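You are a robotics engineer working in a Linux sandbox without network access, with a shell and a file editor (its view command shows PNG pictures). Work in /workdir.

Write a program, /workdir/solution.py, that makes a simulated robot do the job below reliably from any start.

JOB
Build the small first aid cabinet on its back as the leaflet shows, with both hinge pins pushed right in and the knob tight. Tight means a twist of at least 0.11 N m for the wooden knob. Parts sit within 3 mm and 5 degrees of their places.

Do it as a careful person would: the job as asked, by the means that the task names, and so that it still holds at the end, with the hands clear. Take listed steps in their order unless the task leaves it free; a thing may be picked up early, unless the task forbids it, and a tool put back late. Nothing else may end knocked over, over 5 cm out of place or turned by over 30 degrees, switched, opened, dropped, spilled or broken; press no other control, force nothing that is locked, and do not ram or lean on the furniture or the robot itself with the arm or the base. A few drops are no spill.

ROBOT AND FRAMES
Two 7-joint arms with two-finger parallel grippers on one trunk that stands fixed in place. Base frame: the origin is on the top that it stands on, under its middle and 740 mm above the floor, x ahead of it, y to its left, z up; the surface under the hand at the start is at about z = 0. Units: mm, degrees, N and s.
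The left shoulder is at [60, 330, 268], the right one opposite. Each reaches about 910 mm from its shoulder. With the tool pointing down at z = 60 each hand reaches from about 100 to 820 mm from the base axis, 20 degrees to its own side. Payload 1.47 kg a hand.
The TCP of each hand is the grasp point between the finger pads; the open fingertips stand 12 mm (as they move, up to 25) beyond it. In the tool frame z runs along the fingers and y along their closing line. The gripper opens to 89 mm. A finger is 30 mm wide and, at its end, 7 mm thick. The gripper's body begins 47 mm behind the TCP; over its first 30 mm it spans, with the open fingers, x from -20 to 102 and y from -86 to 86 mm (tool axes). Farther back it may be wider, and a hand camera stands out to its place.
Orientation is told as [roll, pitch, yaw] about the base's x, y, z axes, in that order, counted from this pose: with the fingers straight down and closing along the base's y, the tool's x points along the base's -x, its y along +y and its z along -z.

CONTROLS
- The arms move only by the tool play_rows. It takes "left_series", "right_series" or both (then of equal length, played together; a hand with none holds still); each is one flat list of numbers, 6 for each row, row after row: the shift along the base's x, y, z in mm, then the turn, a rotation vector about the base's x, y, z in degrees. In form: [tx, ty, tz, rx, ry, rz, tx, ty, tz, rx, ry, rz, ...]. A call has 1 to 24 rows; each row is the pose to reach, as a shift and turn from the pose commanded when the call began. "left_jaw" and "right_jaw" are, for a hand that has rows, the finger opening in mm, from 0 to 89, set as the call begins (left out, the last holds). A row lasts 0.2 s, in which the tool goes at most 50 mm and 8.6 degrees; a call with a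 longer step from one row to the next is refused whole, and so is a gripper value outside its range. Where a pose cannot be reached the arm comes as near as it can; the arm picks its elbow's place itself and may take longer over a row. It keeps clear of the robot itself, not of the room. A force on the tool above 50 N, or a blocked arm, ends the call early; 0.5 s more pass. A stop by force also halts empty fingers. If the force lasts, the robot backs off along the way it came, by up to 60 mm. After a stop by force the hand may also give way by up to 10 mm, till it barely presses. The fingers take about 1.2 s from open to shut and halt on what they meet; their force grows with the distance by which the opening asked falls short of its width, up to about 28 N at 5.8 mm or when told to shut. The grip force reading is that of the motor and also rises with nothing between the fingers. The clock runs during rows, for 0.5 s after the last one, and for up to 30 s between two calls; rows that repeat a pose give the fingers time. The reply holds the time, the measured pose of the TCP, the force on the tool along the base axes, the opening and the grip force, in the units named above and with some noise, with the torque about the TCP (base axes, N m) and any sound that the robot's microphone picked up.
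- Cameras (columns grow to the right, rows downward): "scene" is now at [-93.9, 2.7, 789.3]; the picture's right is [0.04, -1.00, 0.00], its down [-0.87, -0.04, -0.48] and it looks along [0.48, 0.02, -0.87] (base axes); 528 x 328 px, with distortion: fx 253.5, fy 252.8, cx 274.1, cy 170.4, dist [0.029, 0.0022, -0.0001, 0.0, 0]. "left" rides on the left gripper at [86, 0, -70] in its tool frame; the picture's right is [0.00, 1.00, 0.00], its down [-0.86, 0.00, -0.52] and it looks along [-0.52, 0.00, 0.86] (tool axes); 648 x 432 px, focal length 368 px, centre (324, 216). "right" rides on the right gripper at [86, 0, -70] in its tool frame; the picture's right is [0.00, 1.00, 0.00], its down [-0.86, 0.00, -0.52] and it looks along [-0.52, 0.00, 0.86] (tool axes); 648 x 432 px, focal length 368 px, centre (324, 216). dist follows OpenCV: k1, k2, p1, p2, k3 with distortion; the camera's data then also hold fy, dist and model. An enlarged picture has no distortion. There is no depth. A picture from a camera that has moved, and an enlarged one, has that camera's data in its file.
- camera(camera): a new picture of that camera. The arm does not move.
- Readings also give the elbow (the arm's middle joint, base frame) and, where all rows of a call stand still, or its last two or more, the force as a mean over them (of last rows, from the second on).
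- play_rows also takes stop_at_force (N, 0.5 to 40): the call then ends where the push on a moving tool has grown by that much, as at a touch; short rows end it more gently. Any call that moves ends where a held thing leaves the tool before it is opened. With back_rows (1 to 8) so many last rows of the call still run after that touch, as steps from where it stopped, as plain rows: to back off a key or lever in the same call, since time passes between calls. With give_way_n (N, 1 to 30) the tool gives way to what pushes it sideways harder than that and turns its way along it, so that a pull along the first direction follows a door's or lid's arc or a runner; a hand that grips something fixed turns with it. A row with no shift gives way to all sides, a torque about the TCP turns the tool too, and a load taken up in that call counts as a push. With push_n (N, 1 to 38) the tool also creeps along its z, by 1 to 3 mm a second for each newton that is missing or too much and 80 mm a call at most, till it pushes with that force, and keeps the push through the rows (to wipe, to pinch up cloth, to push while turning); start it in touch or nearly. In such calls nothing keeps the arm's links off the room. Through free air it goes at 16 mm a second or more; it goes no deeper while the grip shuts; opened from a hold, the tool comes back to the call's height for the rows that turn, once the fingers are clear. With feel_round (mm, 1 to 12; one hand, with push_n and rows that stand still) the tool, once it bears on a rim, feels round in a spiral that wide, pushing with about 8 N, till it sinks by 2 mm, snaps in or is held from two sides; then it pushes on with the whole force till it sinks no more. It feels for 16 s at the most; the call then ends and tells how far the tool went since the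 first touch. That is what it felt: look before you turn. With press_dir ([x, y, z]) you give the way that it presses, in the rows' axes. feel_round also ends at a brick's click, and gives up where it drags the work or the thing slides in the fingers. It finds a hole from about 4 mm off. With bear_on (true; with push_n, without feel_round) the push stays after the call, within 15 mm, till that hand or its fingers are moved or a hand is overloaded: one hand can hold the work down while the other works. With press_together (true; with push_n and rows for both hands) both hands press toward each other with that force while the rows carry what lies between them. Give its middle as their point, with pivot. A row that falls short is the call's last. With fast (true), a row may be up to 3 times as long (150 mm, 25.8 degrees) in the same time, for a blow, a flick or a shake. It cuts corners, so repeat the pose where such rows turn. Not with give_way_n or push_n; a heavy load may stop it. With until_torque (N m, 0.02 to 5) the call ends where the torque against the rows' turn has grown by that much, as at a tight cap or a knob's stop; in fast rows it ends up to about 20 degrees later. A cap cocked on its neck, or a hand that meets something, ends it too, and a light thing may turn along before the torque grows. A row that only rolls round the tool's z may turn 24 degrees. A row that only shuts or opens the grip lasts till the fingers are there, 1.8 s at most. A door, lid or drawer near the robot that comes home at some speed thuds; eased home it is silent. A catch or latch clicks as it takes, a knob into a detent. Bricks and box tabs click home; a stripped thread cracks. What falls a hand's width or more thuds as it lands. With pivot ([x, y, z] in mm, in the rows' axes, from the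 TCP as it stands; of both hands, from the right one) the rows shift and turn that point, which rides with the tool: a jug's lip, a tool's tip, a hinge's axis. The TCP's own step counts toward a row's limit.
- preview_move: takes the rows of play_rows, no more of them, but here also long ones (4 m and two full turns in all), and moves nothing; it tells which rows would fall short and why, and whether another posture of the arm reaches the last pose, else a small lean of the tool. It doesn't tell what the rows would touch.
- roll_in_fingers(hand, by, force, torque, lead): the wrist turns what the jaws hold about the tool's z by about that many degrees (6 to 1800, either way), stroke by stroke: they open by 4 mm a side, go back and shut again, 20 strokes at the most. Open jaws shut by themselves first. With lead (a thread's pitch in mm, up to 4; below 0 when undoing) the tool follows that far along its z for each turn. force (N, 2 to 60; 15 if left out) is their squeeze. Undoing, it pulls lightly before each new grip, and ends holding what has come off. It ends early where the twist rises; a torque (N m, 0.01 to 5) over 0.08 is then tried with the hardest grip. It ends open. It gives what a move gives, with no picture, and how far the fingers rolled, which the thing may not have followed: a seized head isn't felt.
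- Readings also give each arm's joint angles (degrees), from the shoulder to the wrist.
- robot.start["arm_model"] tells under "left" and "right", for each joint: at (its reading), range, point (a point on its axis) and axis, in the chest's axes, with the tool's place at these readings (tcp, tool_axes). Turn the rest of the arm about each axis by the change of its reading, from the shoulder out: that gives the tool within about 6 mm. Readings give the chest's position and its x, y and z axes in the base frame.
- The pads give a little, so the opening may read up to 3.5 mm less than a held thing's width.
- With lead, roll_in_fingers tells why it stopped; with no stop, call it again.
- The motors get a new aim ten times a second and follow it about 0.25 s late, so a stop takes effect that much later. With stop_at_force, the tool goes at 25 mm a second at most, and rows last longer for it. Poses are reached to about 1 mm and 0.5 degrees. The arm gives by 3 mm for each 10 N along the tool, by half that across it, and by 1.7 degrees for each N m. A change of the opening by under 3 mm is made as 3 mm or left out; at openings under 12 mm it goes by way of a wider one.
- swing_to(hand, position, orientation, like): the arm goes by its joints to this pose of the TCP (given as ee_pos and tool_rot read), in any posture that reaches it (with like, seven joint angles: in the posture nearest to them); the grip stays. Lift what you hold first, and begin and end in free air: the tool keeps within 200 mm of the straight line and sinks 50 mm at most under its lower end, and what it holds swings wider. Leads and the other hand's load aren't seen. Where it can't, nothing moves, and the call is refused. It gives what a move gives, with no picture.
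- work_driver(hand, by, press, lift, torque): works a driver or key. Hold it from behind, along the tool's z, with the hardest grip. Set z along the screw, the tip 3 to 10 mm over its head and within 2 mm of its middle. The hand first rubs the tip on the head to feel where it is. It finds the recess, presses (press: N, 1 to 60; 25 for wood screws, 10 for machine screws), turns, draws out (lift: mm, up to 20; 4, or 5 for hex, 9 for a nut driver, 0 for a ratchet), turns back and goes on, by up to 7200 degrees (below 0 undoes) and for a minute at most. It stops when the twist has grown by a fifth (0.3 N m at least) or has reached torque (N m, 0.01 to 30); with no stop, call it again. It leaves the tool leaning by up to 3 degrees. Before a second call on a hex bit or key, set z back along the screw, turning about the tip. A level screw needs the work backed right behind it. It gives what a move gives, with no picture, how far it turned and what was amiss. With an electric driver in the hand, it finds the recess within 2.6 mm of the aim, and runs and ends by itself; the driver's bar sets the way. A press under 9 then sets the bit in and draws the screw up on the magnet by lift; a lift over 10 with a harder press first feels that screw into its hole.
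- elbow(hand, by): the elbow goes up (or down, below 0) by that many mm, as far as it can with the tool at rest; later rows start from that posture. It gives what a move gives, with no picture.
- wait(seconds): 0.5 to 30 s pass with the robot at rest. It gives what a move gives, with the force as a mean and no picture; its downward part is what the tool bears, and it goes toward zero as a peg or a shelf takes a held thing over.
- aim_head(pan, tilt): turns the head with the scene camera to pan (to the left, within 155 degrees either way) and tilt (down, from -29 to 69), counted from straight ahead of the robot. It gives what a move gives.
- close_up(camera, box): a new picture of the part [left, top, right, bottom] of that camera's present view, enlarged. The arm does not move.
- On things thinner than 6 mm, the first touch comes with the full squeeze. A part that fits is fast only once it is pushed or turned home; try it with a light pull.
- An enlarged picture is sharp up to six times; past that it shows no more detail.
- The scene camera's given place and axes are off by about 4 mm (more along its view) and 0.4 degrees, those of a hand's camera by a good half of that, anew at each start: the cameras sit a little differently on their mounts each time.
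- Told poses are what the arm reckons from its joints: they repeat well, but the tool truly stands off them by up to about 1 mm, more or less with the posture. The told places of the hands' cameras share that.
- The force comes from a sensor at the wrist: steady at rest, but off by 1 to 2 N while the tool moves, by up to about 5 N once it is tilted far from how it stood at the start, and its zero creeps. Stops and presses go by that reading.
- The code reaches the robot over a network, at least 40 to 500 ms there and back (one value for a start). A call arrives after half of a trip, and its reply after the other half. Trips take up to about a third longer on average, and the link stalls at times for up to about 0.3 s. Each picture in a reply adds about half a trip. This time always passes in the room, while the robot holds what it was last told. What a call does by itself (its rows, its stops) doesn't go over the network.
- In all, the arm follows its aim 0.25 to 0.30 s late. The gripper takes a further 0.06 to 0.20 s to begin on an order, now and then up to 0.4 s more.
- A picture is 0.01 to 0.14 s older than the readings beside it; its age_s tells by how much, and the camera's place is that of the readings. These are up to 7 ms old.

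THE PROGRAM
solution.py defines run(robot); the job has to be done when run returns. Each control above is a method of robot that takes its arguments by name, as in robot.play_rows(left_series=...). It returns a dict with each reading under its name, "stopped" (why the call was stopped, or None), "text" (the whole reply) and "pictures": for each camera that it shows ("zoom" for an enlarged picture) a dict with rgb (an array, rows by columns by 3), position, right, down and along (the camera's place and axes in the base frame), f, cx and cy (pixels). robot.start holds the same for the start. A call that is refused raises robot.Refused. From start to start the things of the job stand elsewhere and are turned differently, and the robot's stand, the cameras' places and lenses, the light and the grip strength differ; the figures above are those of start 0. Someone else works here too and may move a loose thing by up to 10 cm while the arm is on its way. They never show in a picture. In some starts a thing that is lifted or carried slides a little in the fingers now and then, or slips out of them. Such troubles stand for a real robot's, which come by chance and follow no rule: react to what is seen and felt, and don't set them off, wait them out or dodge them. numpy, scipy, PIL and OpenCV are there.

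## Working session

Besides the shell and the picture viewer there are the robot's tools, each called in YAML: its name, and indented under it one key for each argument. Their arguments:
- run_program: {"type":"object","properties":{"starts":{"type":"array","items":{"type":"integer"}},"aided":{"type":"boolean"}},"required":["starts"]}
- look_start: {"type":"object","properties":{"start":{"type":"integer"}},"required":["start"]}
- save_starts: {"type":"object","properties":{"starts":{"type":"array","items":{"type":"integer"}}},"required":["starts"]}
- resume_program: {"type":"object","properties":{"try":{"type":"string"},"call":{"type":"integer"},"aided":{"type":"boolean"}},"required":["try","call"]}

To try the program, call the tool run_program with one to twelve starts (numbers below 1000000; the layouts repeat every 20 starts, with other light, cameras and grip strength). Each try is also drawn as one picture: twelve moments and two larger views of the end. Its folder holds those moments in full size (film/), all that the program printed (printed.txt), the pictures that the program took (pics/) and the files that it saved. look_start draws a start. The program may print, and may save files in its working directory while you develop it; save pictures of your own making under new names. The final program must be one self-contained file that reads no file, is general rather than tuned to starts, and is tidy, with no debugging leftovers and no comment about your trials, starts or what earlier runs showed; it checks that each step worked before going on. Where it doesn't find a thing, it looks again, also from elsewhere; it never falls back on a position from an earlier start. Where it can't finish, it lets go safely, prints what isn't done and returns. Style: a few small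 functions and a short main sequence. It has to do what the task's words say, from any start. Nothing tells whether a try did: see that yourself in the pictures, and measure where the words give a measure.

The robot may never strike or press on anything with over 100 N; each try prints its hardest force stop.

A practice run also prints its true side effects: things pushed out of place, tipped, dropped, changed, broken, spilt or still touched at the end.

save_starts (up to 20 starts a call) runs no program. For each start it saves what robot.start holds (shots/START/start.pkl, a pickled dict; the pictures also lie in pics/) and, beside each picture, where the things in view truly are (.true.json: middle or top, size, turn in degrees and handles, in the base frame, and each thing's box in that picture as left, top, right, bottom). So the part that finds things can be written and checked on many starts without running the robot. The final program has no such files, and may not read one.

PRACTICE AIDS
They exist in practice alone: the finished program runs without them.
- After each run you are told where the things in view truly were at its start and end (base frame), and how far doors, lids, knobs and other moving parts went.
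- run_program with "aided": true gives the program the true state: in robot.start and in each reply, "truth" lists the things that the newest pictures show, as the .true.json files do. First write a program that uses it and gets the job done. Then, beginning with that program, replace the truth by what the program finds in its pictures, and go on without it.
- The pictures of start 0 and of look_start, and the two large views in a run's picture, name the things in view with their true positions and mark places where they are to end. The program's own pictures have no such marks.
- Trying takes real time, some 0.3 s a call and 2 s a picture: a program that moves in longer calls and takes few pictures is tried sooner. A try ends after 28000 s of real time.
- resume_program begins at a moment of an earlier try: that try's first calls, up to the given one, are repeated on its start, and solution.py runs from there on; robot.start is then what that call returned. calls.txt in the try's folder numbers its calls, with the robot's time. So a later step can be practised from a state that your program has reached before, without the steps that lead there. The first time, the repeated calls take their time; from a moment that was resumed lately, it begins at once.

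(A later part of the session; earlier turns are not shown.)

```bash
cd /workdir/dev; head -c 29000 p4_job.py
```

```text
# ---------------------------------------------------------------- finding things

@dataclass
class Part:
    name: str
    shape: Shape
    area: tuple            # where the search begins, at the height of the waiting part's origin
    sure: float            # the likeness that counts as found
    width: float           # between the fingers
    grasp: tuple           # the grasp point's x and z from the origin, along the hand's axes
    depth: float           # how far it goes into its place
    gates: list            # the (x, y, z, yaw) from the back panel that its way leads through; it turns at the last
    alike: tuple = (0,)    # turns that leave it the same
    last: object = None    # where it was last held, as long as it is not built in


LOOSE, ANYHOW = (4, 4, 0.3, 0.1, 0.05, 2), (8, 8, 15, 3, 10, 5)
LOOKOUTS = [(0, 0, 90), (0, 0, 180), (0, -110, 90), (0, 110, 90), (110, 0, 180), (-80, 0, 135),
            (80, -160, 135), (80, 160, 135), (0, -220, 180), (0, 220, 180)]


def lookouts(hand, point, away, skip=0):
    """Yields pictures of the surroundings of a point, from one side after the other."""
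    hand.grip(89)
    for x, y, yaw in np.roll(LOOKOUTS, -skip, axis=0):
        view = hand.viewpoint(np.add(point, (x, y, 0)), away, yaw)
        with suppress(Blocked):
            if hand.reaches(view):
                hand.travel(view)
                yield hand.look()


def in_view(shape, T, pic):
    return pic.shows(apply(T, shape.seen_from(np.array([0, 0, 400.0]))[:, :3])).mean() > 0.8


def sightings(shape, height, pic, sure):
    """The level poses at a given height at which a picture shows the whole shape, the surest first."""
    fits = sorted((max((fit(shape, guess @ pose(yaw=turn), [pic], LOOSE) for turn in (0, 180)), key=lambda f: f[1])
                   for guess in search(shape, height, pic)), key=lambda f: -f[1])
    return [level(T) for T, like in fits if like > max(sure, 0.8 * fits[0][1]) and in_view(shape, T, pic)]


def mistaken(part, T, pics):
    """Whether what passes for an end board is as low as a shelf in the stand."""
    return part.shape is END_BOARD and abs(fit(END_BOARD, T, pics, (4, 4, 10, 0.1, 0.05, 2))[0][2, 3] - 71) < 3.5


def find(hand, cabinet, part, count, skip):
    """The pose of a waiting part, if one is seen; of several the outermost, but of shelves the foremost."""
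    found = []
    for pic in lookouts(hand, part.area, min(280 + np.ptp(part.shape.blocks[..., 0]), 420), skip):
        found += [T for T in sightings(part.shape, part.area[2], pic, part.sure)
                  if not cabinet.covers(T[:3, 3] * (1, 1, 0)) and not mistaken(part, T, [pic])
                  and all(distance(T, other[:3, 3]) > 10 for other in found)]
        if len(found) >= count:
            break
    return (min if part.shape is SHELF else max)(found[:count], key=lambda T: distance(T, cabinet.pose[:3, 3]), default=None)


def hunt(hand, cabinet, part, spot, skip):
    """The pose of a part that has strayed and may lie aslant on anything near a spot, if two pictures agree on one."""
    screens, tall = cabinet.screens(), -part.shape.blocks[0, 0, 2]
    for pic in lookouts(hand, (*spot[:2], 40 + tall), min(260 + np.ptp(part.shape.blocks[..., 0]), 420), skip):
        fits = [max((fit(part.shape, guess @ pose(yaw=turn), [pic], ANYHOW, screens, 6) for turn in (0, 180)), key=lambda f: f[1])
                for floor in (0, 20, 45, 75) for guess in search(part.shape, floor + tall, pic, count=4)]
        fits = [(T, like) for T, like in fits if like > 0.8 * part.sure and in_view(part.shape, T, pic)
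                and distance(T, spot) < 300 and not cabinet.includes(T)]
        if fits:
            T = max(fits, key=lambda f: f[1] - distance(f[0], spot) / 1000)[0]
            for other in itertools.islice(lookouts(hand, T[:3, 3], 260, 1), 2):
                U, like = fit(part.shape, T, [pic, other], ANYHOW, screens, 10)
                if like > 0.8 * part.sure and not cabinet.includes(U) and not mistaken(part, U, [pic, other]):
                    return level(U) if U[2, 2] > 0.999 else U
    return None


class Cabinet:
    """What is built so far, and the pose of its back panel."""

    def __init__(self):
        self.parts, self.pose = [(PANEL, np.eye(4))], pose(350, 0, 12, -90)

    def covers(self, points, margin=4):
        """Whether any of the points is in or under something that is built."""
        low, high = joined(self.parts).blocks.swapaxes(0, 1)
        p = apply(inv(self.pose), points).reshape(-1, 1, 3)
        return np.any(np.all(p < high + margin, -1) & np.all((p > low - margin)[..., :2], -1))

    def screens(self):
        return [(self.pose, joined(self.parts).blocks)]

    def includes(self, T):
        """Whether a pose is that of a part that is built in."""
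        return any(np.linalg.norm((self.pose @ place - T)[:3, 3]) < 10 for _, place in self.parts)

    def locate(self, hand):
        top = max(place[2, 3] for _, place in self.parts)
        shape = joined([(shape, pose(z=-top) @ place) for shape, place in self.parts])
        for pic in lookouts(hand, self.pose[:3, 3] + (0, 0, top), 420):
            poses = sightings(shape, self.pose[2, 3] + top, pic, 0.5)
            if poses:
                turn = 180 * (abs(wrap(yaw_of(poses[0]) - yaw_of(self.pose))) > 90)
                self.pose = poses[0] @ pose(z=-top, yaw=turn)
                return
        raise Trouble("the cabinet is not to be seen")

    def refit(self, hand, pic, spread=(3, 3, 0.2, 0.05, 0.05, 1)):
        """Brings the pose up to date from a close picture; tells whether that shows the cabinet."""
        load = [(hand.now() @ hand.held, hand.part.shape.blocks)] if hand.part else []
        T, _ = fit(joined(self.parts), self.pose, [pic], spread, load)
        shows = likeness(joined(self.parts), T, pic, load, np.max) > 0.25
        if shows:
            self.pose = pose(*T[:2, 3], self.pose[2, 3], yaw_of(T))
        return shows


def calibrate(hand, cabinet):
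    """Learns how the camera sits on the hand from pictures of the bare back panel."""
    cabinet.locate(hand)
    pics = []
    for x, y, away, yaw, tilt in [(-60, 0, 340, 45, 5), (70, 30, 300, 45, 25), (0, 60, 280, 130, 15),
                                  (-70, 0, 300, 180, 25), (70, -20, 330, 180, 10), (0, -50, 300, 240, 20)]:
        hand.move(hand.viewpoint(apply(cabinet.pose, (x * hand.side, y, 0)), away, yaw, tilt))
        pics.append(hand.look())
    error, T = fit_mount(PANEL, cabinet.pose, pics)
    if min(likeness(PANEL, T, pic) for pic in pics) < 0.6:
        raise Trouble("the pictures of the back panel disagree")
    hand.mount, cabinet.pose = hand.mount @ error, level(T)
    hand.grip(0)
    hand.move(hand.viewpoint(cabinet.pose[:3, 3], 200, 180))
    across, light = hand.light_across_fingers([-18])
    hand.mount = pose(y=-np.clip(across[~light[0]][[0, -1]].mean(), -3, 3)) @ hand.mount


# ---------------------------------------------------------------- taking and carrying things

def hand_points():
    """Points on the outside of a hand that is ready to grip a rail."""
    heights = np.r_[-25:35:4, 35:43, 60]
    widths = np.interp(heights, [-25, -18, 12, 16, 35, 42, 60], [18, 25, 25, 30, 46, 63, 56])
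    flanks = [(x, s * y, z) for x in (-18, 0, 18) for s in (-1, 1) for y, z in zip(widths, heights)]
    return flanks + list(itertools.product(range(-102, 0, 10), range(-40, 41, 10), [45]))


def grasp_at(part, turn, lean=0):
    """The hand's pose from the part's. It leans about the fingertips, which on a rail must keep off the table."""
    rise = 15 * np.sin(np.radians(abs(lean))) * (part.shape is RAIL)
    return pose(part.grasp[0], 0, part.grasp[1] - 25 + rise, pitch=lean) @ pose(z=25, yaw=turn)


def way(cabinet, part, T, goal):
    """The corners of a low way: up from T, through the part's gates, round, and on to above the goal."""
    gates, corners = [cabinet.pose @ pose(*gate) for gate in part.gates], [T]
    if cabinet.covers(np.linspace(T[:3, 3], gates[0][:3, 3]) * (1, 1, 0)):
        del gates[:-1]
    for gate in gates:
        corners.append(gate @ pose(yaw=180 * (abs(wrap(yaw_of(gate) - yaw_of(corners[-1]))) > 90)))
    corners[0] = pose(*T[:2, 3], max(gates[0][2, 3], T[2, 3] + 10), yaw_of(T))
    goal = cabinet.pose @ goal
    return corners + [pose(*spot[:2, 3], gates[-1][2, 3], yaw_of(goal)) for spot in (gates[-1], goal)]


def straddle(hand, cabinet, part, T, grasp):
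    """Lowers the open fingers round a part after a last look; gives the pose at which that showed it."""
    hand.travel(T @ grasp @ pose(-20, 0, 65))
    hand.grip(part.width + 10)
    T, like = fit(part.shape, T, [hand.look()], LOOSE, cabinet.screens())
    if like < 0.35:
        raise Trouble(f"the {part.name} is not where it was seen")
    hand.move(T @ grasp @ pose(z=55))
    hand.push(-55 * (T @ grasp)[:3, 2], 6)
    if hand.gap(T @ grasp) > 2.5:
        raise Blocked(f"the fingers met something beside the {part.name}")
    return T


def take(hand, cabinet, part, T, grasp):
    T = straddle(hand, cabinet, part, T, grasp)
    if abs(hand.grip(0) - part.width) > 2:
        hand.grip(part.width + 10)
        raise Trouble(f"the fingers missed the {part.name}")
    held = inv(hand.now()) @ T
    hand.held = pose(held[0, 3], 0, held[2, 3], 180 * round(yaw_of(held) / 180), -np.degrees(np.arcsin(held[2, 0])))
    hand.part = part


def slide_of_board(hand):
    """How far a board has slid down in the fingers: the lower it hangs, the narrower it looks between them."""
    heights = np.arange(-14, 12, 2)
    across, light = hand.light_across_fingers(heights)
    between = np.maximum.accumulate(~light, 1) & np.maximum.accumulate(~light[:, ::-1], 1)[:, ::-1]
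    spans = np.ptp(across) * np.mean(light & between, 1) / (70 - heights)
    return min(hand.part.width / max(np.percentile(spans, 75), 0.01) - 70 + hand.held[2, 3], 40)


def carry(hand, corners):
    """Takes the load slowly through the corners, and higher if it is seen to have slid or meets something."""
    lift = 0
    for corner in corners:
        for _ in range(14):
            goal = pose(z=lift) @ corner @ inv(hand.held)
            if hand.gap(goal) < 2:
                break
            path = hand.line(hand.now(), goal, 6, 6)[:22]
            met = hand.play(path + path[-1:], stop_at_force=15 if corner is corners[0] else 4)
            slid = slide_of_board(hand) - lift if hand.held[2, 3] > 5 else 0
            if met or slid > 5:
                hand.push((0, 0, max(slid, 4)), 15)
                lift += max(slid, 4)
        else:
            raise Trouble(f"the {hand.part.name} does not get through")


def manners(hands, cabinet, part, T, place, aside):
    """Yields the (hand, grasp, turned place) by which a part can be brought: the nearer hand, upright and with the least twist first."""
    hands = sorted(hands, key=lambda hand: distance(T, hand.shoulder))
    for (hand, other), lean in itertools.product((hands, hands[::-1]), (0, 10, -10, 16, -16)):
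        other.park()
        ways = [(grasp_at(part, turn, lean), P, way(cabinet, part, T, P @ aside))
                for turn in (0, 180) for P in (place @ pose(yaw=same) for same in part.alike)]
        for grasp, P, corners in sorted(ways, key=lambda w: max(abs(hand.twist(U @ w[0])) for U in w[2])):
            if not cabinet.covers(apply(T @ grasp, hand_points())) and hand.reaches(*(U @ grasp for U in [T, *corners])):
                yield hand, grasp, P


def fetch(hands, cabinet, part, T, place, aside=np.eye(4)):
    """Brings a part to above and aside of its place. Gives the hand, and the place with the part turned as it is held."""
    for hand, grasp, P in itertools.islice(manners(hands, cabinet, part, T, place, aside), 8):
        with suppress(Blocked):
            take(hand, cabinet, part, T, grasp)
        if hand.part:
            hand.way = way(cabinet, part, hand.now() @ hand.held, P @ aside)
            carry(hand, hand.way)
            return hand, P
    if part.shape is RAIL:
        rake(hands, cabinet, part, T)
    raise Trouble(f"no hand can bring the {part.name} from where it lies")


def rake(hands, cabinet, part, T):
    """Draws a rail that lies too near the cabinet or the robot away from it, with a hand that leans sideways."""
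    for angle, hand, turn in itertools.product((6, -6, 12, -12, 17, -17, 21, -21, 25, -25, 32, -32), hands, (0, 180)):
        rim = pose(0, -6 * np.sign(angle), -12)
        grasp = rim @ pose(roll=angle) @ inv(rim) @ pose(z=12 * np.sin(np.radians(abs(angle)))) @ grasp_at(part, turn)
        if not cabinet.covers(apply(T @ grasp, hand_points())) and abs(hand.twist(T @ grasp)) < 140:
            hands[hand is hands[0]].park()
            with suppress(Blocked):
                if hand.reaches(T @ grasp):
                    straddle(hand, cabinet, part, T, grasp)
                    hand.push(-50 * np.sign(angle) * level(T)[:3, 1], 6)
                    return


def put_back(hand):
    """Sets what the hand holds down, if it can where it came from."""
    with suppress(Trouble):
        if hand.part:
            load, back = hand.now() @ hand.held, hand.way[::-1]
            back = back[np.argmin([distance(load, U[:3, 3]) for U in back]):]
            carry(hand, [pose(z=max((back[0] - load)[2, 3], 0)) @ load, *back])
    if hand.part:
        hand.push((0, 0, 20 - hand.now()[2, 3]), 5)
        hand.let_go()


# ---------------------------------------------------------------- putting things in

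def line_up(hand, cabinet):
    """Brings the cabinet's pose up to date with a look past the load, from a little behind."""
    hand.grip(0)
    hand.move(hand.now() @ pose(-22, 0, 8), stride=8)
    if not cabinet.refit(hand, hand.look()):
        raise Trouble("the cabinet is not where it was seen")


def touch_down(hand, rest, force=2):
    """Lowers the load till it rests at a pose; that tells how low it hangs, even if it has slid in the fingers."""
    hand.shift_load(pose(z=max(hand.offset(rest)[2], 12)) @ rest, stride=8)
    if not hand.push((0, 0, -hand.offset(rest)[2] - 6), force, stride=1.8):
        raise Trouble(f"the {hand.part.name} meets nothing")
    hand.held = pose(z=-hand.offset(rest)[2]) @ hand.held


def probe(hand, mouth, tries=35):
    """Pecks at the likeliest spots round a pose till the load sinks; each miss makes its surroundings less likely."""
    spots = np.mgrid[-3.4:3.5:0.2, -2:2.1:0.2, -0.8:0.81:0.2].reshape(3, -1).T
    odds = np.exp(-0.5 * np.sum((spots / (1.0, 0.6, 0.25)) ** 2, axis=1))
    for _ in range(tries):
        x, y, yaw = spots[odds.argmax()]
        hand.peck(mouth @ pose(x, y, 2.5, yaw) @ inv(hand.held), (0, 0, -7.5), 2)
        now = hand.offset(mouth)
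        if now[2] < -3.5:
            return True
        odds *= 1 - 0.85 * np.exp(-0.5 * np.sum(((spots - now[[0, 1, 5]]) / (0.5, 0.4, 0.3)) ** 2, axis=1))
    return False


def insert(hand, cabinet, place):
    """Lets the load straight down into its place, and presses it home."""
    part = hand.part
    for _ in range(2):
        view = inv(cabinet.pose) @ hand.now()
        line_up(hand, cabinet)
        target = cabinet.pose @ place
        touch_down(hand, target @ pose(0, 4, part.depth))
        if probe(hand, target @ pose(z=part.depth)):
            hand.push((0, 0, -hand.offset(target)[2] - 4), 8)
            if hand.offset(target)[2] < 2:
                return
        hand.push((0, 0, part.depth + 10 - hand.offset(target)[2]), 15)
        hand.move(cabinet.pose @ view, stride=8)
    raise Trouble(f"the {part.name} does not go in")


def check(hand, cabinet, part, place):
    """Looks from one side, if need be also from the other, whether the part sits in its place."""
    hand.grip(60)
    over, screens = pose(z=20) @ hand.now(), cabinet.screens()
    for side in np.array([60, -60]) * np.sign(apply(inv(over), cabinet.pose[:3, 3])[1]):
        hand.move(over @ pose(y=side))
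        pic = hand.look()
        cabinet.parts.append((part.shape, place))
        cabinet.refit(hand, pic)
        T, _ = fit(part.shape, cabinet.pose @ place, [pic], (1.5, 1.5, 1, 0.05, 0.3, 0.5), screens, reach=2)
        if likeness(part.shape, T, pic, screens, np.max) > 0.5:
            return
        cabinet.parts.pop()
    raise Trouble(f"the {part.name} is not in its place")


def fit_board(hands, cabinet, part, place, T):
    beside = pose(y=30 * (len(cabinet.parts) < 3))  # a side would hide its own mortises
    hand, place = fetch(hands, cabinet, part, T, place, beside)
    insert(hand, cabinet, place)
    hand.let_go()
    return hand, place


def fit_door(hands, cabinet, part, place, T):
    """With the door ajar and aslant, one knuckle feels for the side's; then the other comes down and the door is laid flat."""
    def hinged(x, lift, ajar=14, slant=0):
        knuckle = pose(121.5, -97, 72)
        return cabinet.pose @ knuckle @ pose(x, roll=ajar) @ pose(z=lift, pitch=slant) @ inv(knuckle) @ place

    hand, _ = fetch(hands, cabinet, part, T, place, pose(y=18))
    cabinet.refit(hand, hand.look())
    touch_down(hand, cabinet.pose @ place @ pose(y=18), force=5)
    hand.push((0, 0, 15), 15)
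    hand.shift_load(hinged(-3.5, 20, slant=3), stride=8)
    if hand.push(-15 * hinged(0, 0)[:3, 2], 3, stride=2.2) or not hand.push(9 * cabinet.pose[:3, 0], 2, stride=1.2):
        raise Trouble("the door's knuckle does not find the side's")
    x = apply(inv(cabinet.pose) @ hand.now() @ hand.held, (121.5, -97, -6))[0] - 121.5
    rows = [*(hinged(x + 0.4, 5, slant=slant) for slant in (2.5, 2, 1.5, 1, 0.5, 0, 0)),
            *(hinged(x - 0.5, lift) for lift in (4, 3, 2, 1)), *(hinged(x - 0.5, 1, ajar) for ajar in range(12, -1, -2))]
    hand.play([U @ inv(hand.held) for U in rows], stop_at_force=8)
    hand.push((0, 0, -4), 4, stride=1.2)
    if hand.offset(cabinet.pose @ place)[2] > 2:
        raise Trouble("the door does not lie flat")
    hand.let_go()
    return hand, place


def feed(hand, cabinet, place, until):
    """Pushes a pin in short strokes as long as it gets on, watching the cabinet; gives how far it still stands out."""
    before, out = np.inf, hand.offset(cabinet.pose @ place)[0]
    while until < out < before - 1.5:
        hand.push(-5 * (cabinet.pose @ place)[:3, 0], 3.5, stride=1.8)
        cabinet.refit(hand, hand.look(), (5, 0.02, 0.2, 0.02, 0.02, 0.01))
        before, out = out, hand.offset(cabinet.pose @ place)[0]
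    return out


def start_pin(hand, cabinet, place):
    """Feeds the held pin into both knuckles; gives how far it then stands out."""
    view = inv(cabinet.pose) @ hand.now() @ hand.held
    for y, z in (0, 0), (0, 2), (0, -2), (1.5, 0), (-1.5, 0), (0, 4):
        line_up(hand, cabinet)
        axis = (cabinet.pose @ place)[:3, 0]
        hand.shift_load(pose(*58 * axis) @ cabinet.pose @ view, stride=8)
        hand.peck(cabinet.pose @ place @ pose(45, y, z) @ inv(hand.held), -2 * axis, 5)
        out = feed(hand, cabinet, place, 5)
        if out < 9:
            hand.let_go()
            return out
        hand.push(axis * (48 - out), 15)
        hand.push((0, 0, view[2, 3] - place[2, 3]), 15)
        hand.shift_load(cabinet.pose @ view, stride=8)
    raise Trouble("the pin does not go in")


def fit_pin(hands, cabinet, part, place, T):
    """Starts a pin, unless it is in the knuckles already, and pushes it home with the shut fingertips."""
    hand, (out, *off_axis) = hands[0], apply(inv(cabinet.pose @ place), T[:3, 3])
    if np.hypot(*off_axis) > 5:
        hand, _ = fetch(hands, cabinet, part, T, place, pose(-10))
        out = start_pin(hand, cabinet, place)
    touch = min((pose(30, 0, 20, turn) for turn in (0, 180)), key=lambda U: abs(hand.twist(cabinet.pose @ place @ U)))
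    hand.held = inv(touch)
    hand.shift_load(cabinet.pose @ place @ pose(out + 5, 0, 50))
    hand.grip(0)
    if hand.push((0, 0, -50), 5) or feed(hand, cabinet, place, -2) > 3.5:
        raise Trouble("the pin does not go right in")
    hand.push(5 * (cabinet.pose @ place)[:3, 0], 15)
    hand.let_go()
    return hand, place


def fit_knob(hands, cabinet, part, place, T):
    """Sets the knob on the door's stud, unless it is there already, and turns it till it is tight."""
    hand, T = hands[0], pose(*T[:3, 3], 90)
    if distance(T, (cabinet.pose @ place)[:3, 3]) > 5:
        hand, _ = fetch(hands, cabinet, part, T, place)
        insert(hand, cabinet, pose(z=6) @ place)
    else:
        take(hand, cabinet, part, T, grasp_at(part, 90))
    hand.part, start = None, hand.now()
    for _ in range(5):
        hand.reading = hand.robot.roll_in_fingers(hand=hand.name, by=1800, force=15, torque=0.16, lead=1.0)
        if hand.reading["stopped"]:
            break
        hand.move(pose(z=(hand.now() - start)[2, 3]) @ start)
    if "twist" not in str(hand.reading["stopped"]) or hand.offset(cabinet.pose @ place)[2] > 2.5:
        raise Trouble("the knob does not come tight")
    hand.let_go()
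    return hand, place


# ---------------------------------------------------------------- the job

STAND = 330, 290
PLAIN_PART = Part("plain side", PLAIN_SIDE, (*STAND, 79), 0.88, 12, (0, -20), 11, [(0, -83, 104, 90)])
HINGE_PART = Part("hinge side", HINGE_SIDE, (*STAND, 79), 0.88, 12, (0, -20), 11, [(-190, -83, 104, 90), (0, -83, 104, 90)])
END_PART = Part("end board", END_BOARD, (*STAND, 79), 0.8, 12, (0, -18), 66, [(-165, 0, 144, 90)], (0, 180))
SHELF_PART = Part("shelf", SHELF, (*STAND, 71), 0.8, 12, (0, -16), 66,
                  [(-175, 0, 86, 90), (-175, 0, 136, 90), (-126, 0, 136, 90)])
DIVIDER_PART = Part("divider", DIVIDER, (320, -470, 55), 0.68, 9, (0, -10), 58,
                    [(175, 83, 88, 90), (175, 83, 128, 90), (0, 83, 128, 90)], (0, 180))
RAIL_PART = Part("rail", RAIL, (190, -20, 12), 0.8, 12, (0, 14.5), 12, [(0, -125, 92, 0), (0, 0, 92, 0)], (0, 180))
DOOR_PART = Part("door", DOOR, (360, -280, 30), 0.75, 66, (0, 19), 12, [(0, 18, 104, 90)])
PIN_PART = Part("hinge pin", PIN, (240, -450, 13), 0.68, 12, (18, 20), 39,
                [(240, 0, 30, 0), (240, 0, 106, 0), (110, -70, 106, 0)])
KNOB_PART = Part("knob", KNOB, (480, -420, 30), 0.78, 30, (0, 9), 6, [(215, 70, 42, 0), (215, 70, 136, 0)])

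# In the leaflet's order: the hand that looks for the part, how it goes in, the part, and its place.
STEPS = [("left", fit_board, PLAIN_PART, pose(0, SIDE_Y, 66, 180)),
         ("left", fit_board, HINGE_PART, pose(0, -SIDE_Y, 66)),
         *(("left", fit_board, END_PART, pose(x, 0, 66, 90)) for x in END_X[::-1]),
         *(("left", fit_board, SHELF_PART, pose(x, 0, 58, 90 * np.sign(x))) for x in SHELF_X),
         ("right", fit_board, DIVIDER_PART, pose(0, 0, 50)),
         *(("right", fit_board, RAIL_PART, pose(x, 0, 66, 90)) for x in RAIL_X),
         ("right", fit_door, DOOR_PART, pose(0, 0, 78)),
         ("right", fit_pin, PIN_PART, pose(140, -97, 72)),
         ("right", fit_pin, PIN_PART, pose(-140, -97, 72, 180)),
         ("right", fit_knob, KNOB_PART, pose(0, 70.5, 108, 90))]


def persist(hands, action, attempts=8):
    """Tries an action again, with empty hands, as long as it meets trouble."""
    for attempt in range(attempts):
        try:
            for hand in hands:
                put_back(hand)
                hand.park()
            return action(attempt)
        except (Trouble, hands[0].robot.Refused) as trouble:
            last = trouble
    raise Trouble(last)


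def look_for(hands, cabinet, part, count, attempt):
    """Looks for a part where it was last held, where it waits, and round the cabinet."""
    T = None if part.last is None else hunt(hands[0], cabinet, part, part.last[:3, 3], attempt - 1)
    T = find(hands[0], cabinet, part, count, attempt) if T is None else T
    T = hunt(hands[0], cabinet, part, cabinet.pose[:3, 3], attempt) if T is None else T
    if T is None:
        raise Trouble(f"no {part.name} is to be seen")
    return T


def add(hands, cabinet, step, count, attempt):
    _, put_in, part, place = step
    if attempt:
        cabinet.locate(hands[0])
    hand, place = put_in(hands, cabinet, part, place, look_for(hands, cabinet, part, count, attempt))
    check(hand, cabinet, part, place)
    part.last = None


def run(robot):
    left, right = Hand(robot, "left"), Hand(robot, "right")
    pairs = {"left": (left, right), "right": (right, left)}
    cabinet, to_do = Cabinet(), list(STEPS)
    try:
        for hands in ((right, left), (left, right)):
            persist(hands, lambda attempt: calibrate(hands[0], cabinet))
        while to_do:
            hands, count = pairs[to_do[0][0]], sum(step[2] is to_do[0][2] for step in to_do)
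            persist(hands, lambda attempt: add(hands, cabinet, to_do[0], count, attempt))
            del to_do[0]
    except Trouble as trouble:
        print(f"Stopped: {trouble}. Not done: {', '.join(step[2].name for step in to_do)}.")
    try:
        persist((right, left), lambda attempt: right.park())
    except Trouble as trouble:
        print(f"The hands are not put aside: {trouble}.")
```

```bash
cd /workdir/dev; tail -c +29001 p4_job.py; cat devtools.py drop.py; cat mk.sh lg
```

```text
# ---- dev only
import pickle as _pk, functools as _ft, time as _time
np.set_printoptions(precision=2,suppress=True,linewidth=200)
PICS=[]; FITS=[]; _LOG=open('log.txt','w'); _T=[0]
def log(*a): print(f'{_T[0]:7.1f}',*a,file=_LOG); _LOG.flush()
def say(*a): log(*a); print(f'{_T[0]:.0f}',*a)
def xyy(T): return np.r_[T[:3,3],Rotation.from_matrix(T[:3,:3]).as_euler('xyz',degrees=True)]
def from_xyy(v): return pose(*v[:3],v[5],v[4],v[3])
def _name(shape): return next((k for k,v in globals().items() if v is shape),'joined')
_look=Hand.look
def _lk(self,*a,**k):
    rb=self.robot; got={}
    class R:
        def camera(s,**k): got.update(rb.camera(**k)); return got
    self.robot=R()
    try: p=_look(self,*a,**k)
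    finally: self.robot=rb
    t=got.get('truth'); t=t['things'] if isinstance(t,dict) else t
    PICS.append(dict(jpg=cv2.imencode('.png',p.rgb.astype(np.uint8))[1] if 0 else None,f=p.f,cx=p.centre[0]+.5,cy=p.centre[1]+.5,camera=p.camera.copy(),screens=p.screens,hand=self.name,tool=self.now(),t=self.reading['t'],truth=t,
        held=self.held if self.part else None,part=self.part and self.part.name))
    p.n=len(PICS)-1; log('PIC',p.n,self.name,xyy(self.now()))
    if self.part and t:
        H=self.now()@self.held; b=self.part.shape.blocks; lo,hi=b[:,0].min(0),b[:,1].max(0)
        c=[x for x in t if self.part.name.split()[-1] in x['name']]
        if c:
            x=min(c,key=lambda x:np.linalg.norm(x['centre']-H[:3,3]))
            log('  INHAND',self.part.name,p.n,apply(inv(H),x['centre']).round(1),'tilt',x['tilt'])
    return p
Hand.look=_lk
_fit=fit
def fit(shape,guess,pics,spread,screens=(),reach=4.0):
    T,like=_fit(shape,guess,pics,spread,screens,reach); pic=pics[-1]
    import sys; who=sys._getframe(1).f_code.co_name
    if who[0]!='<':
        log('  FIT',who,_name(shape),'pic',pic.n,'moved',as_step(inv(guess)@T),f'like {like:.2f}','->',xyy(T))
        FITS.append(dict(who=who,shape=_name(shape),n=pic.n,guess=guess,T=T,like=like,spread=spread,screens=screens,reach=reach,built=len(_CAB[0].parts)))
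    elif like>.55: log('     cand',_name(shape),pic.n,f'{like:.2f}',xyy(T).round(1))
    return T,like
_play=Hand.play
def _pl(self,poses,**o):
    jaw=None
    try: return _play(self,poses,**o)
    finally:
        _T[0]=self.reading['t']; _N[0]+=1
        extra=[l for l in self.reading['text'].split('\n') if l and not l.startswith(('left_','right_','chest','head ','t:','stopped','truth')) and 'joints allow' not in l]
        log(f"{self.name[0]} n={len(poses)}",'' if jaw is None else f'jaw={jaw}',o or '','goal',xyy(poses[-1]),'err',as_step(inv(poses[-1])@self.now()),'F',self.read('contact_force'),'M',self.read('ft_torque'),'w',self.read('grip_width'),'q7',self.read('joint angles')[6],(self.reading['stopped'] or '').replace('approached as far as the arm can','')[:170],*[e[:200] for e in extra])
Hand.play=_pl; _N=[0]; _CAB=[]
_ci=Cabinet.__init__
def _cin(self): _ci(self); _CAB.append(self)
Cabinet.__init__=_cin
def _tinit(self,*a): Exception.__init__(self,*a); (log if isinstance(self,Blocked) else say)('TROUBLE',*a)
Trouble.__init__=_tinit
_reaches=Hand.reaches
def _rc(self,goal,*f):
    r=_reaches(self,goal,*f)
    if not r: log('  no reach',self.name,xyy(goal))
    return r
Hand.reaches=_rc
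def _traced(f):
    @_ft.wraps(f)
    def g(*a,**k):
        log('>>',f.__name__,*[x.name for x in a if isinstance(x,(Part,Hand))]); return f(*a,**k)
    return g
for _n in 'find hunt calibrate take insert check rake'.split(): globals()[_n]=_traced(globals()[_n])
_lik=likeness
def likeness(shape,T,pic,screens=(),pick=np.min):
    r=_lik(shape,T,pic,screens,pick)
    if pick is np.max and _name(shape)!='joined': log('  LIKE',_name(shape),pic.n,f'{r:.2f}')
    return r
_fm=fit_mount
def fit_mount(*a):
    e,T=_fm(*a); log('MOUNT',as_step(e),xyy(T)); return e,T
_offset=Hand.offset
def _of(hand,target):
    r=_offset(hand,target); import sys; log('  offset',hand.part and hand.part.name,r,sys._getframe(1).f_code.co_name); return r
Hand.offset=_of
_ds=Hand.light_across_fingers
def _dsp(hand,z):
    a,l=_ds(hand,z)
    if len(z)==1: r=a[~l[0]][[0,-1]]; log('TIPS',hand.name,r,r.mean().round(2))
    return a,l
Hand.light_across_fingers=_dsp
_ns=slide_of_board
def slide_of_board(hand):
    r=_ns(hand); log('SLID' if r>5 else '  slide',hand.part.name,round(r,1)); return r
_pr=probe
def probe(hand,mouth,*a):
    n=_N[0]; r=_pr(hand,mouth,*a); log('PROBE',hand.name,hand.part.name,r,_N[0]-n,_offset(hand,mouth)[[0,1,5]]); return r
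_run=run
def run(robot):
    _roll=robot.roll_in_fingers
    class Proxy:
        def __getattr__(s,k): return getattr(robot,k)
        def preview_move(s,**k):
            r=robot.preview_move(**k)
            if 'short' in r['text']: log('  PREVIEW',len(list(k.values())[0])//6,r['text'].replace('\n',' ')[:330])
            return r
        def roll_in_fingers(s,**k):
            r=_roll(**k); _T[0]=r['t']; log('ROLL',r['stopped'],r['right_ee_pos'],r['right_grip_width'],[l for l in r['text'].split('\n') if 'roll' in l]); return r
    try: _run(Proxy())
    except Exception as e:
        import traceback; log(traceback.format_exc()); print('CRASH',repr(e))
    finally: _pk.dump(dict(pics=PICS,fits=FITS,parts=[(_name(s),p) for s,p in _CAB[0].parts]),open('dump.pkl','wb')); print('end',_T[0],len(PICS),'pics')

# ---- dev only: drops
import random as _rnd
_rnd.seed(_time.time()); DROP=globals().get('DROP',{'rail':.7,'door':.8,'hinge pin':.8}); _done=set()
_carry=carry
def carry(hand,corners):
    key=(hand.part.name,len(_CAB[0].parts))
    if key in _done or corners is not hand.way or _rnd.random()>DROP.get(hand.part.name,0):
        _done.add(key); return _carry(hand,corners)
    _done.add(key)
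    pts=[hand.now()@hand.held]+list(corners); L=[max(np.linalg.norm((b-a)[:3,3]),abs(wrap(yaw_of(b)-yaw_of(a)))) for a,b in zip(pts,pts[1:])]
    u=_rnd.random()*sum(L); i=int(np.searchsorted(np.cumsum(L),u)); sh=(u-sum(L[:i]))/L[i]
    mid=hand.between(pts[i]@inv(hand.held),pts[i+1]@inv(hand.held),sh)
    _carry(hand,corners[:i]+[mid@hand.held])
    say('DROP',hand.part.name,'leg',i,round(sh,2),xyy(inv(_CAB[0].pose)@mid@hand.held).round())
    on=hand.line(hand.now(),pts[i+1]@inv(hand.held),4,4); on=(on+on[-1:]*3)[:3]
    hand.play(on,**{hand.name+'_jaw':hand.part.width+3.5}); hand.grip(0)
    say('   still held')
    return _carry(hand,corners[i:])
_hunt=hunt
def hunt(hand,cabinet,part,spot,skip):
    r=_hunt(hand,cabinet,part,spot,skip); t=PICS[-1]['truth'] or []
    c=sorted((x for x in t if part.name.split()[-1] in x['name'] and x['name']!='red knob' and 'rest' not in x['name']),key=lambda x:np.linalg.norm(x['centre'][:2]-(spot[:2] if r is None else r[:2,3])))[:1]
    say('HUNT',part.name,PICS.__len__()-1,None if r is None else xyy(r).round(1),[(x['centre'],x['yaw'],x['tilt']) for x in c]); return r
#!/bin/bash
# mk.sh [extra files]: builds solution.py
cd /workdir/dev; cat p[0-9]_*.py "$@" > ../solution.py; python3 -m py_compile ../solution.py && rm -rf ../__pycache__
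#!/bin/bash
# lg run start t0 t1 [pattern]
awk -v a=$3 -v b=$4 '$1>=a && $1<=b' /workdir/runs/$(printf %03d $1)_start$2/log.txt | sed 's/  */ /g; s/\[ /[/g; s/ \]/]/g; s/stopped in row \([0-9]*\) ([a-z]* hand): the force on the tool changed/STOP\1/; s/{.stop_at_force.: \([0-9.]*\)}/touch=\1/' | grep -E "${5:-.}" | cut -c1-${W:-210}
```

```bash
cd /workdir/dev; ./mk.sh devtools.py; tail -3 ../solution.py
```

```text
    except Exception as e:
        import traceback; log(traceback.format_exc()); print('CRASH',repr(e))
    finally: _pk.dump(dict(pics=PICS,fits=FITS,parts=[(_name(s),p) for s,p in _CAB[0].parts]),open('dump.pkl','wb')); print('end',_T[0],len(PICS),'pics')
```

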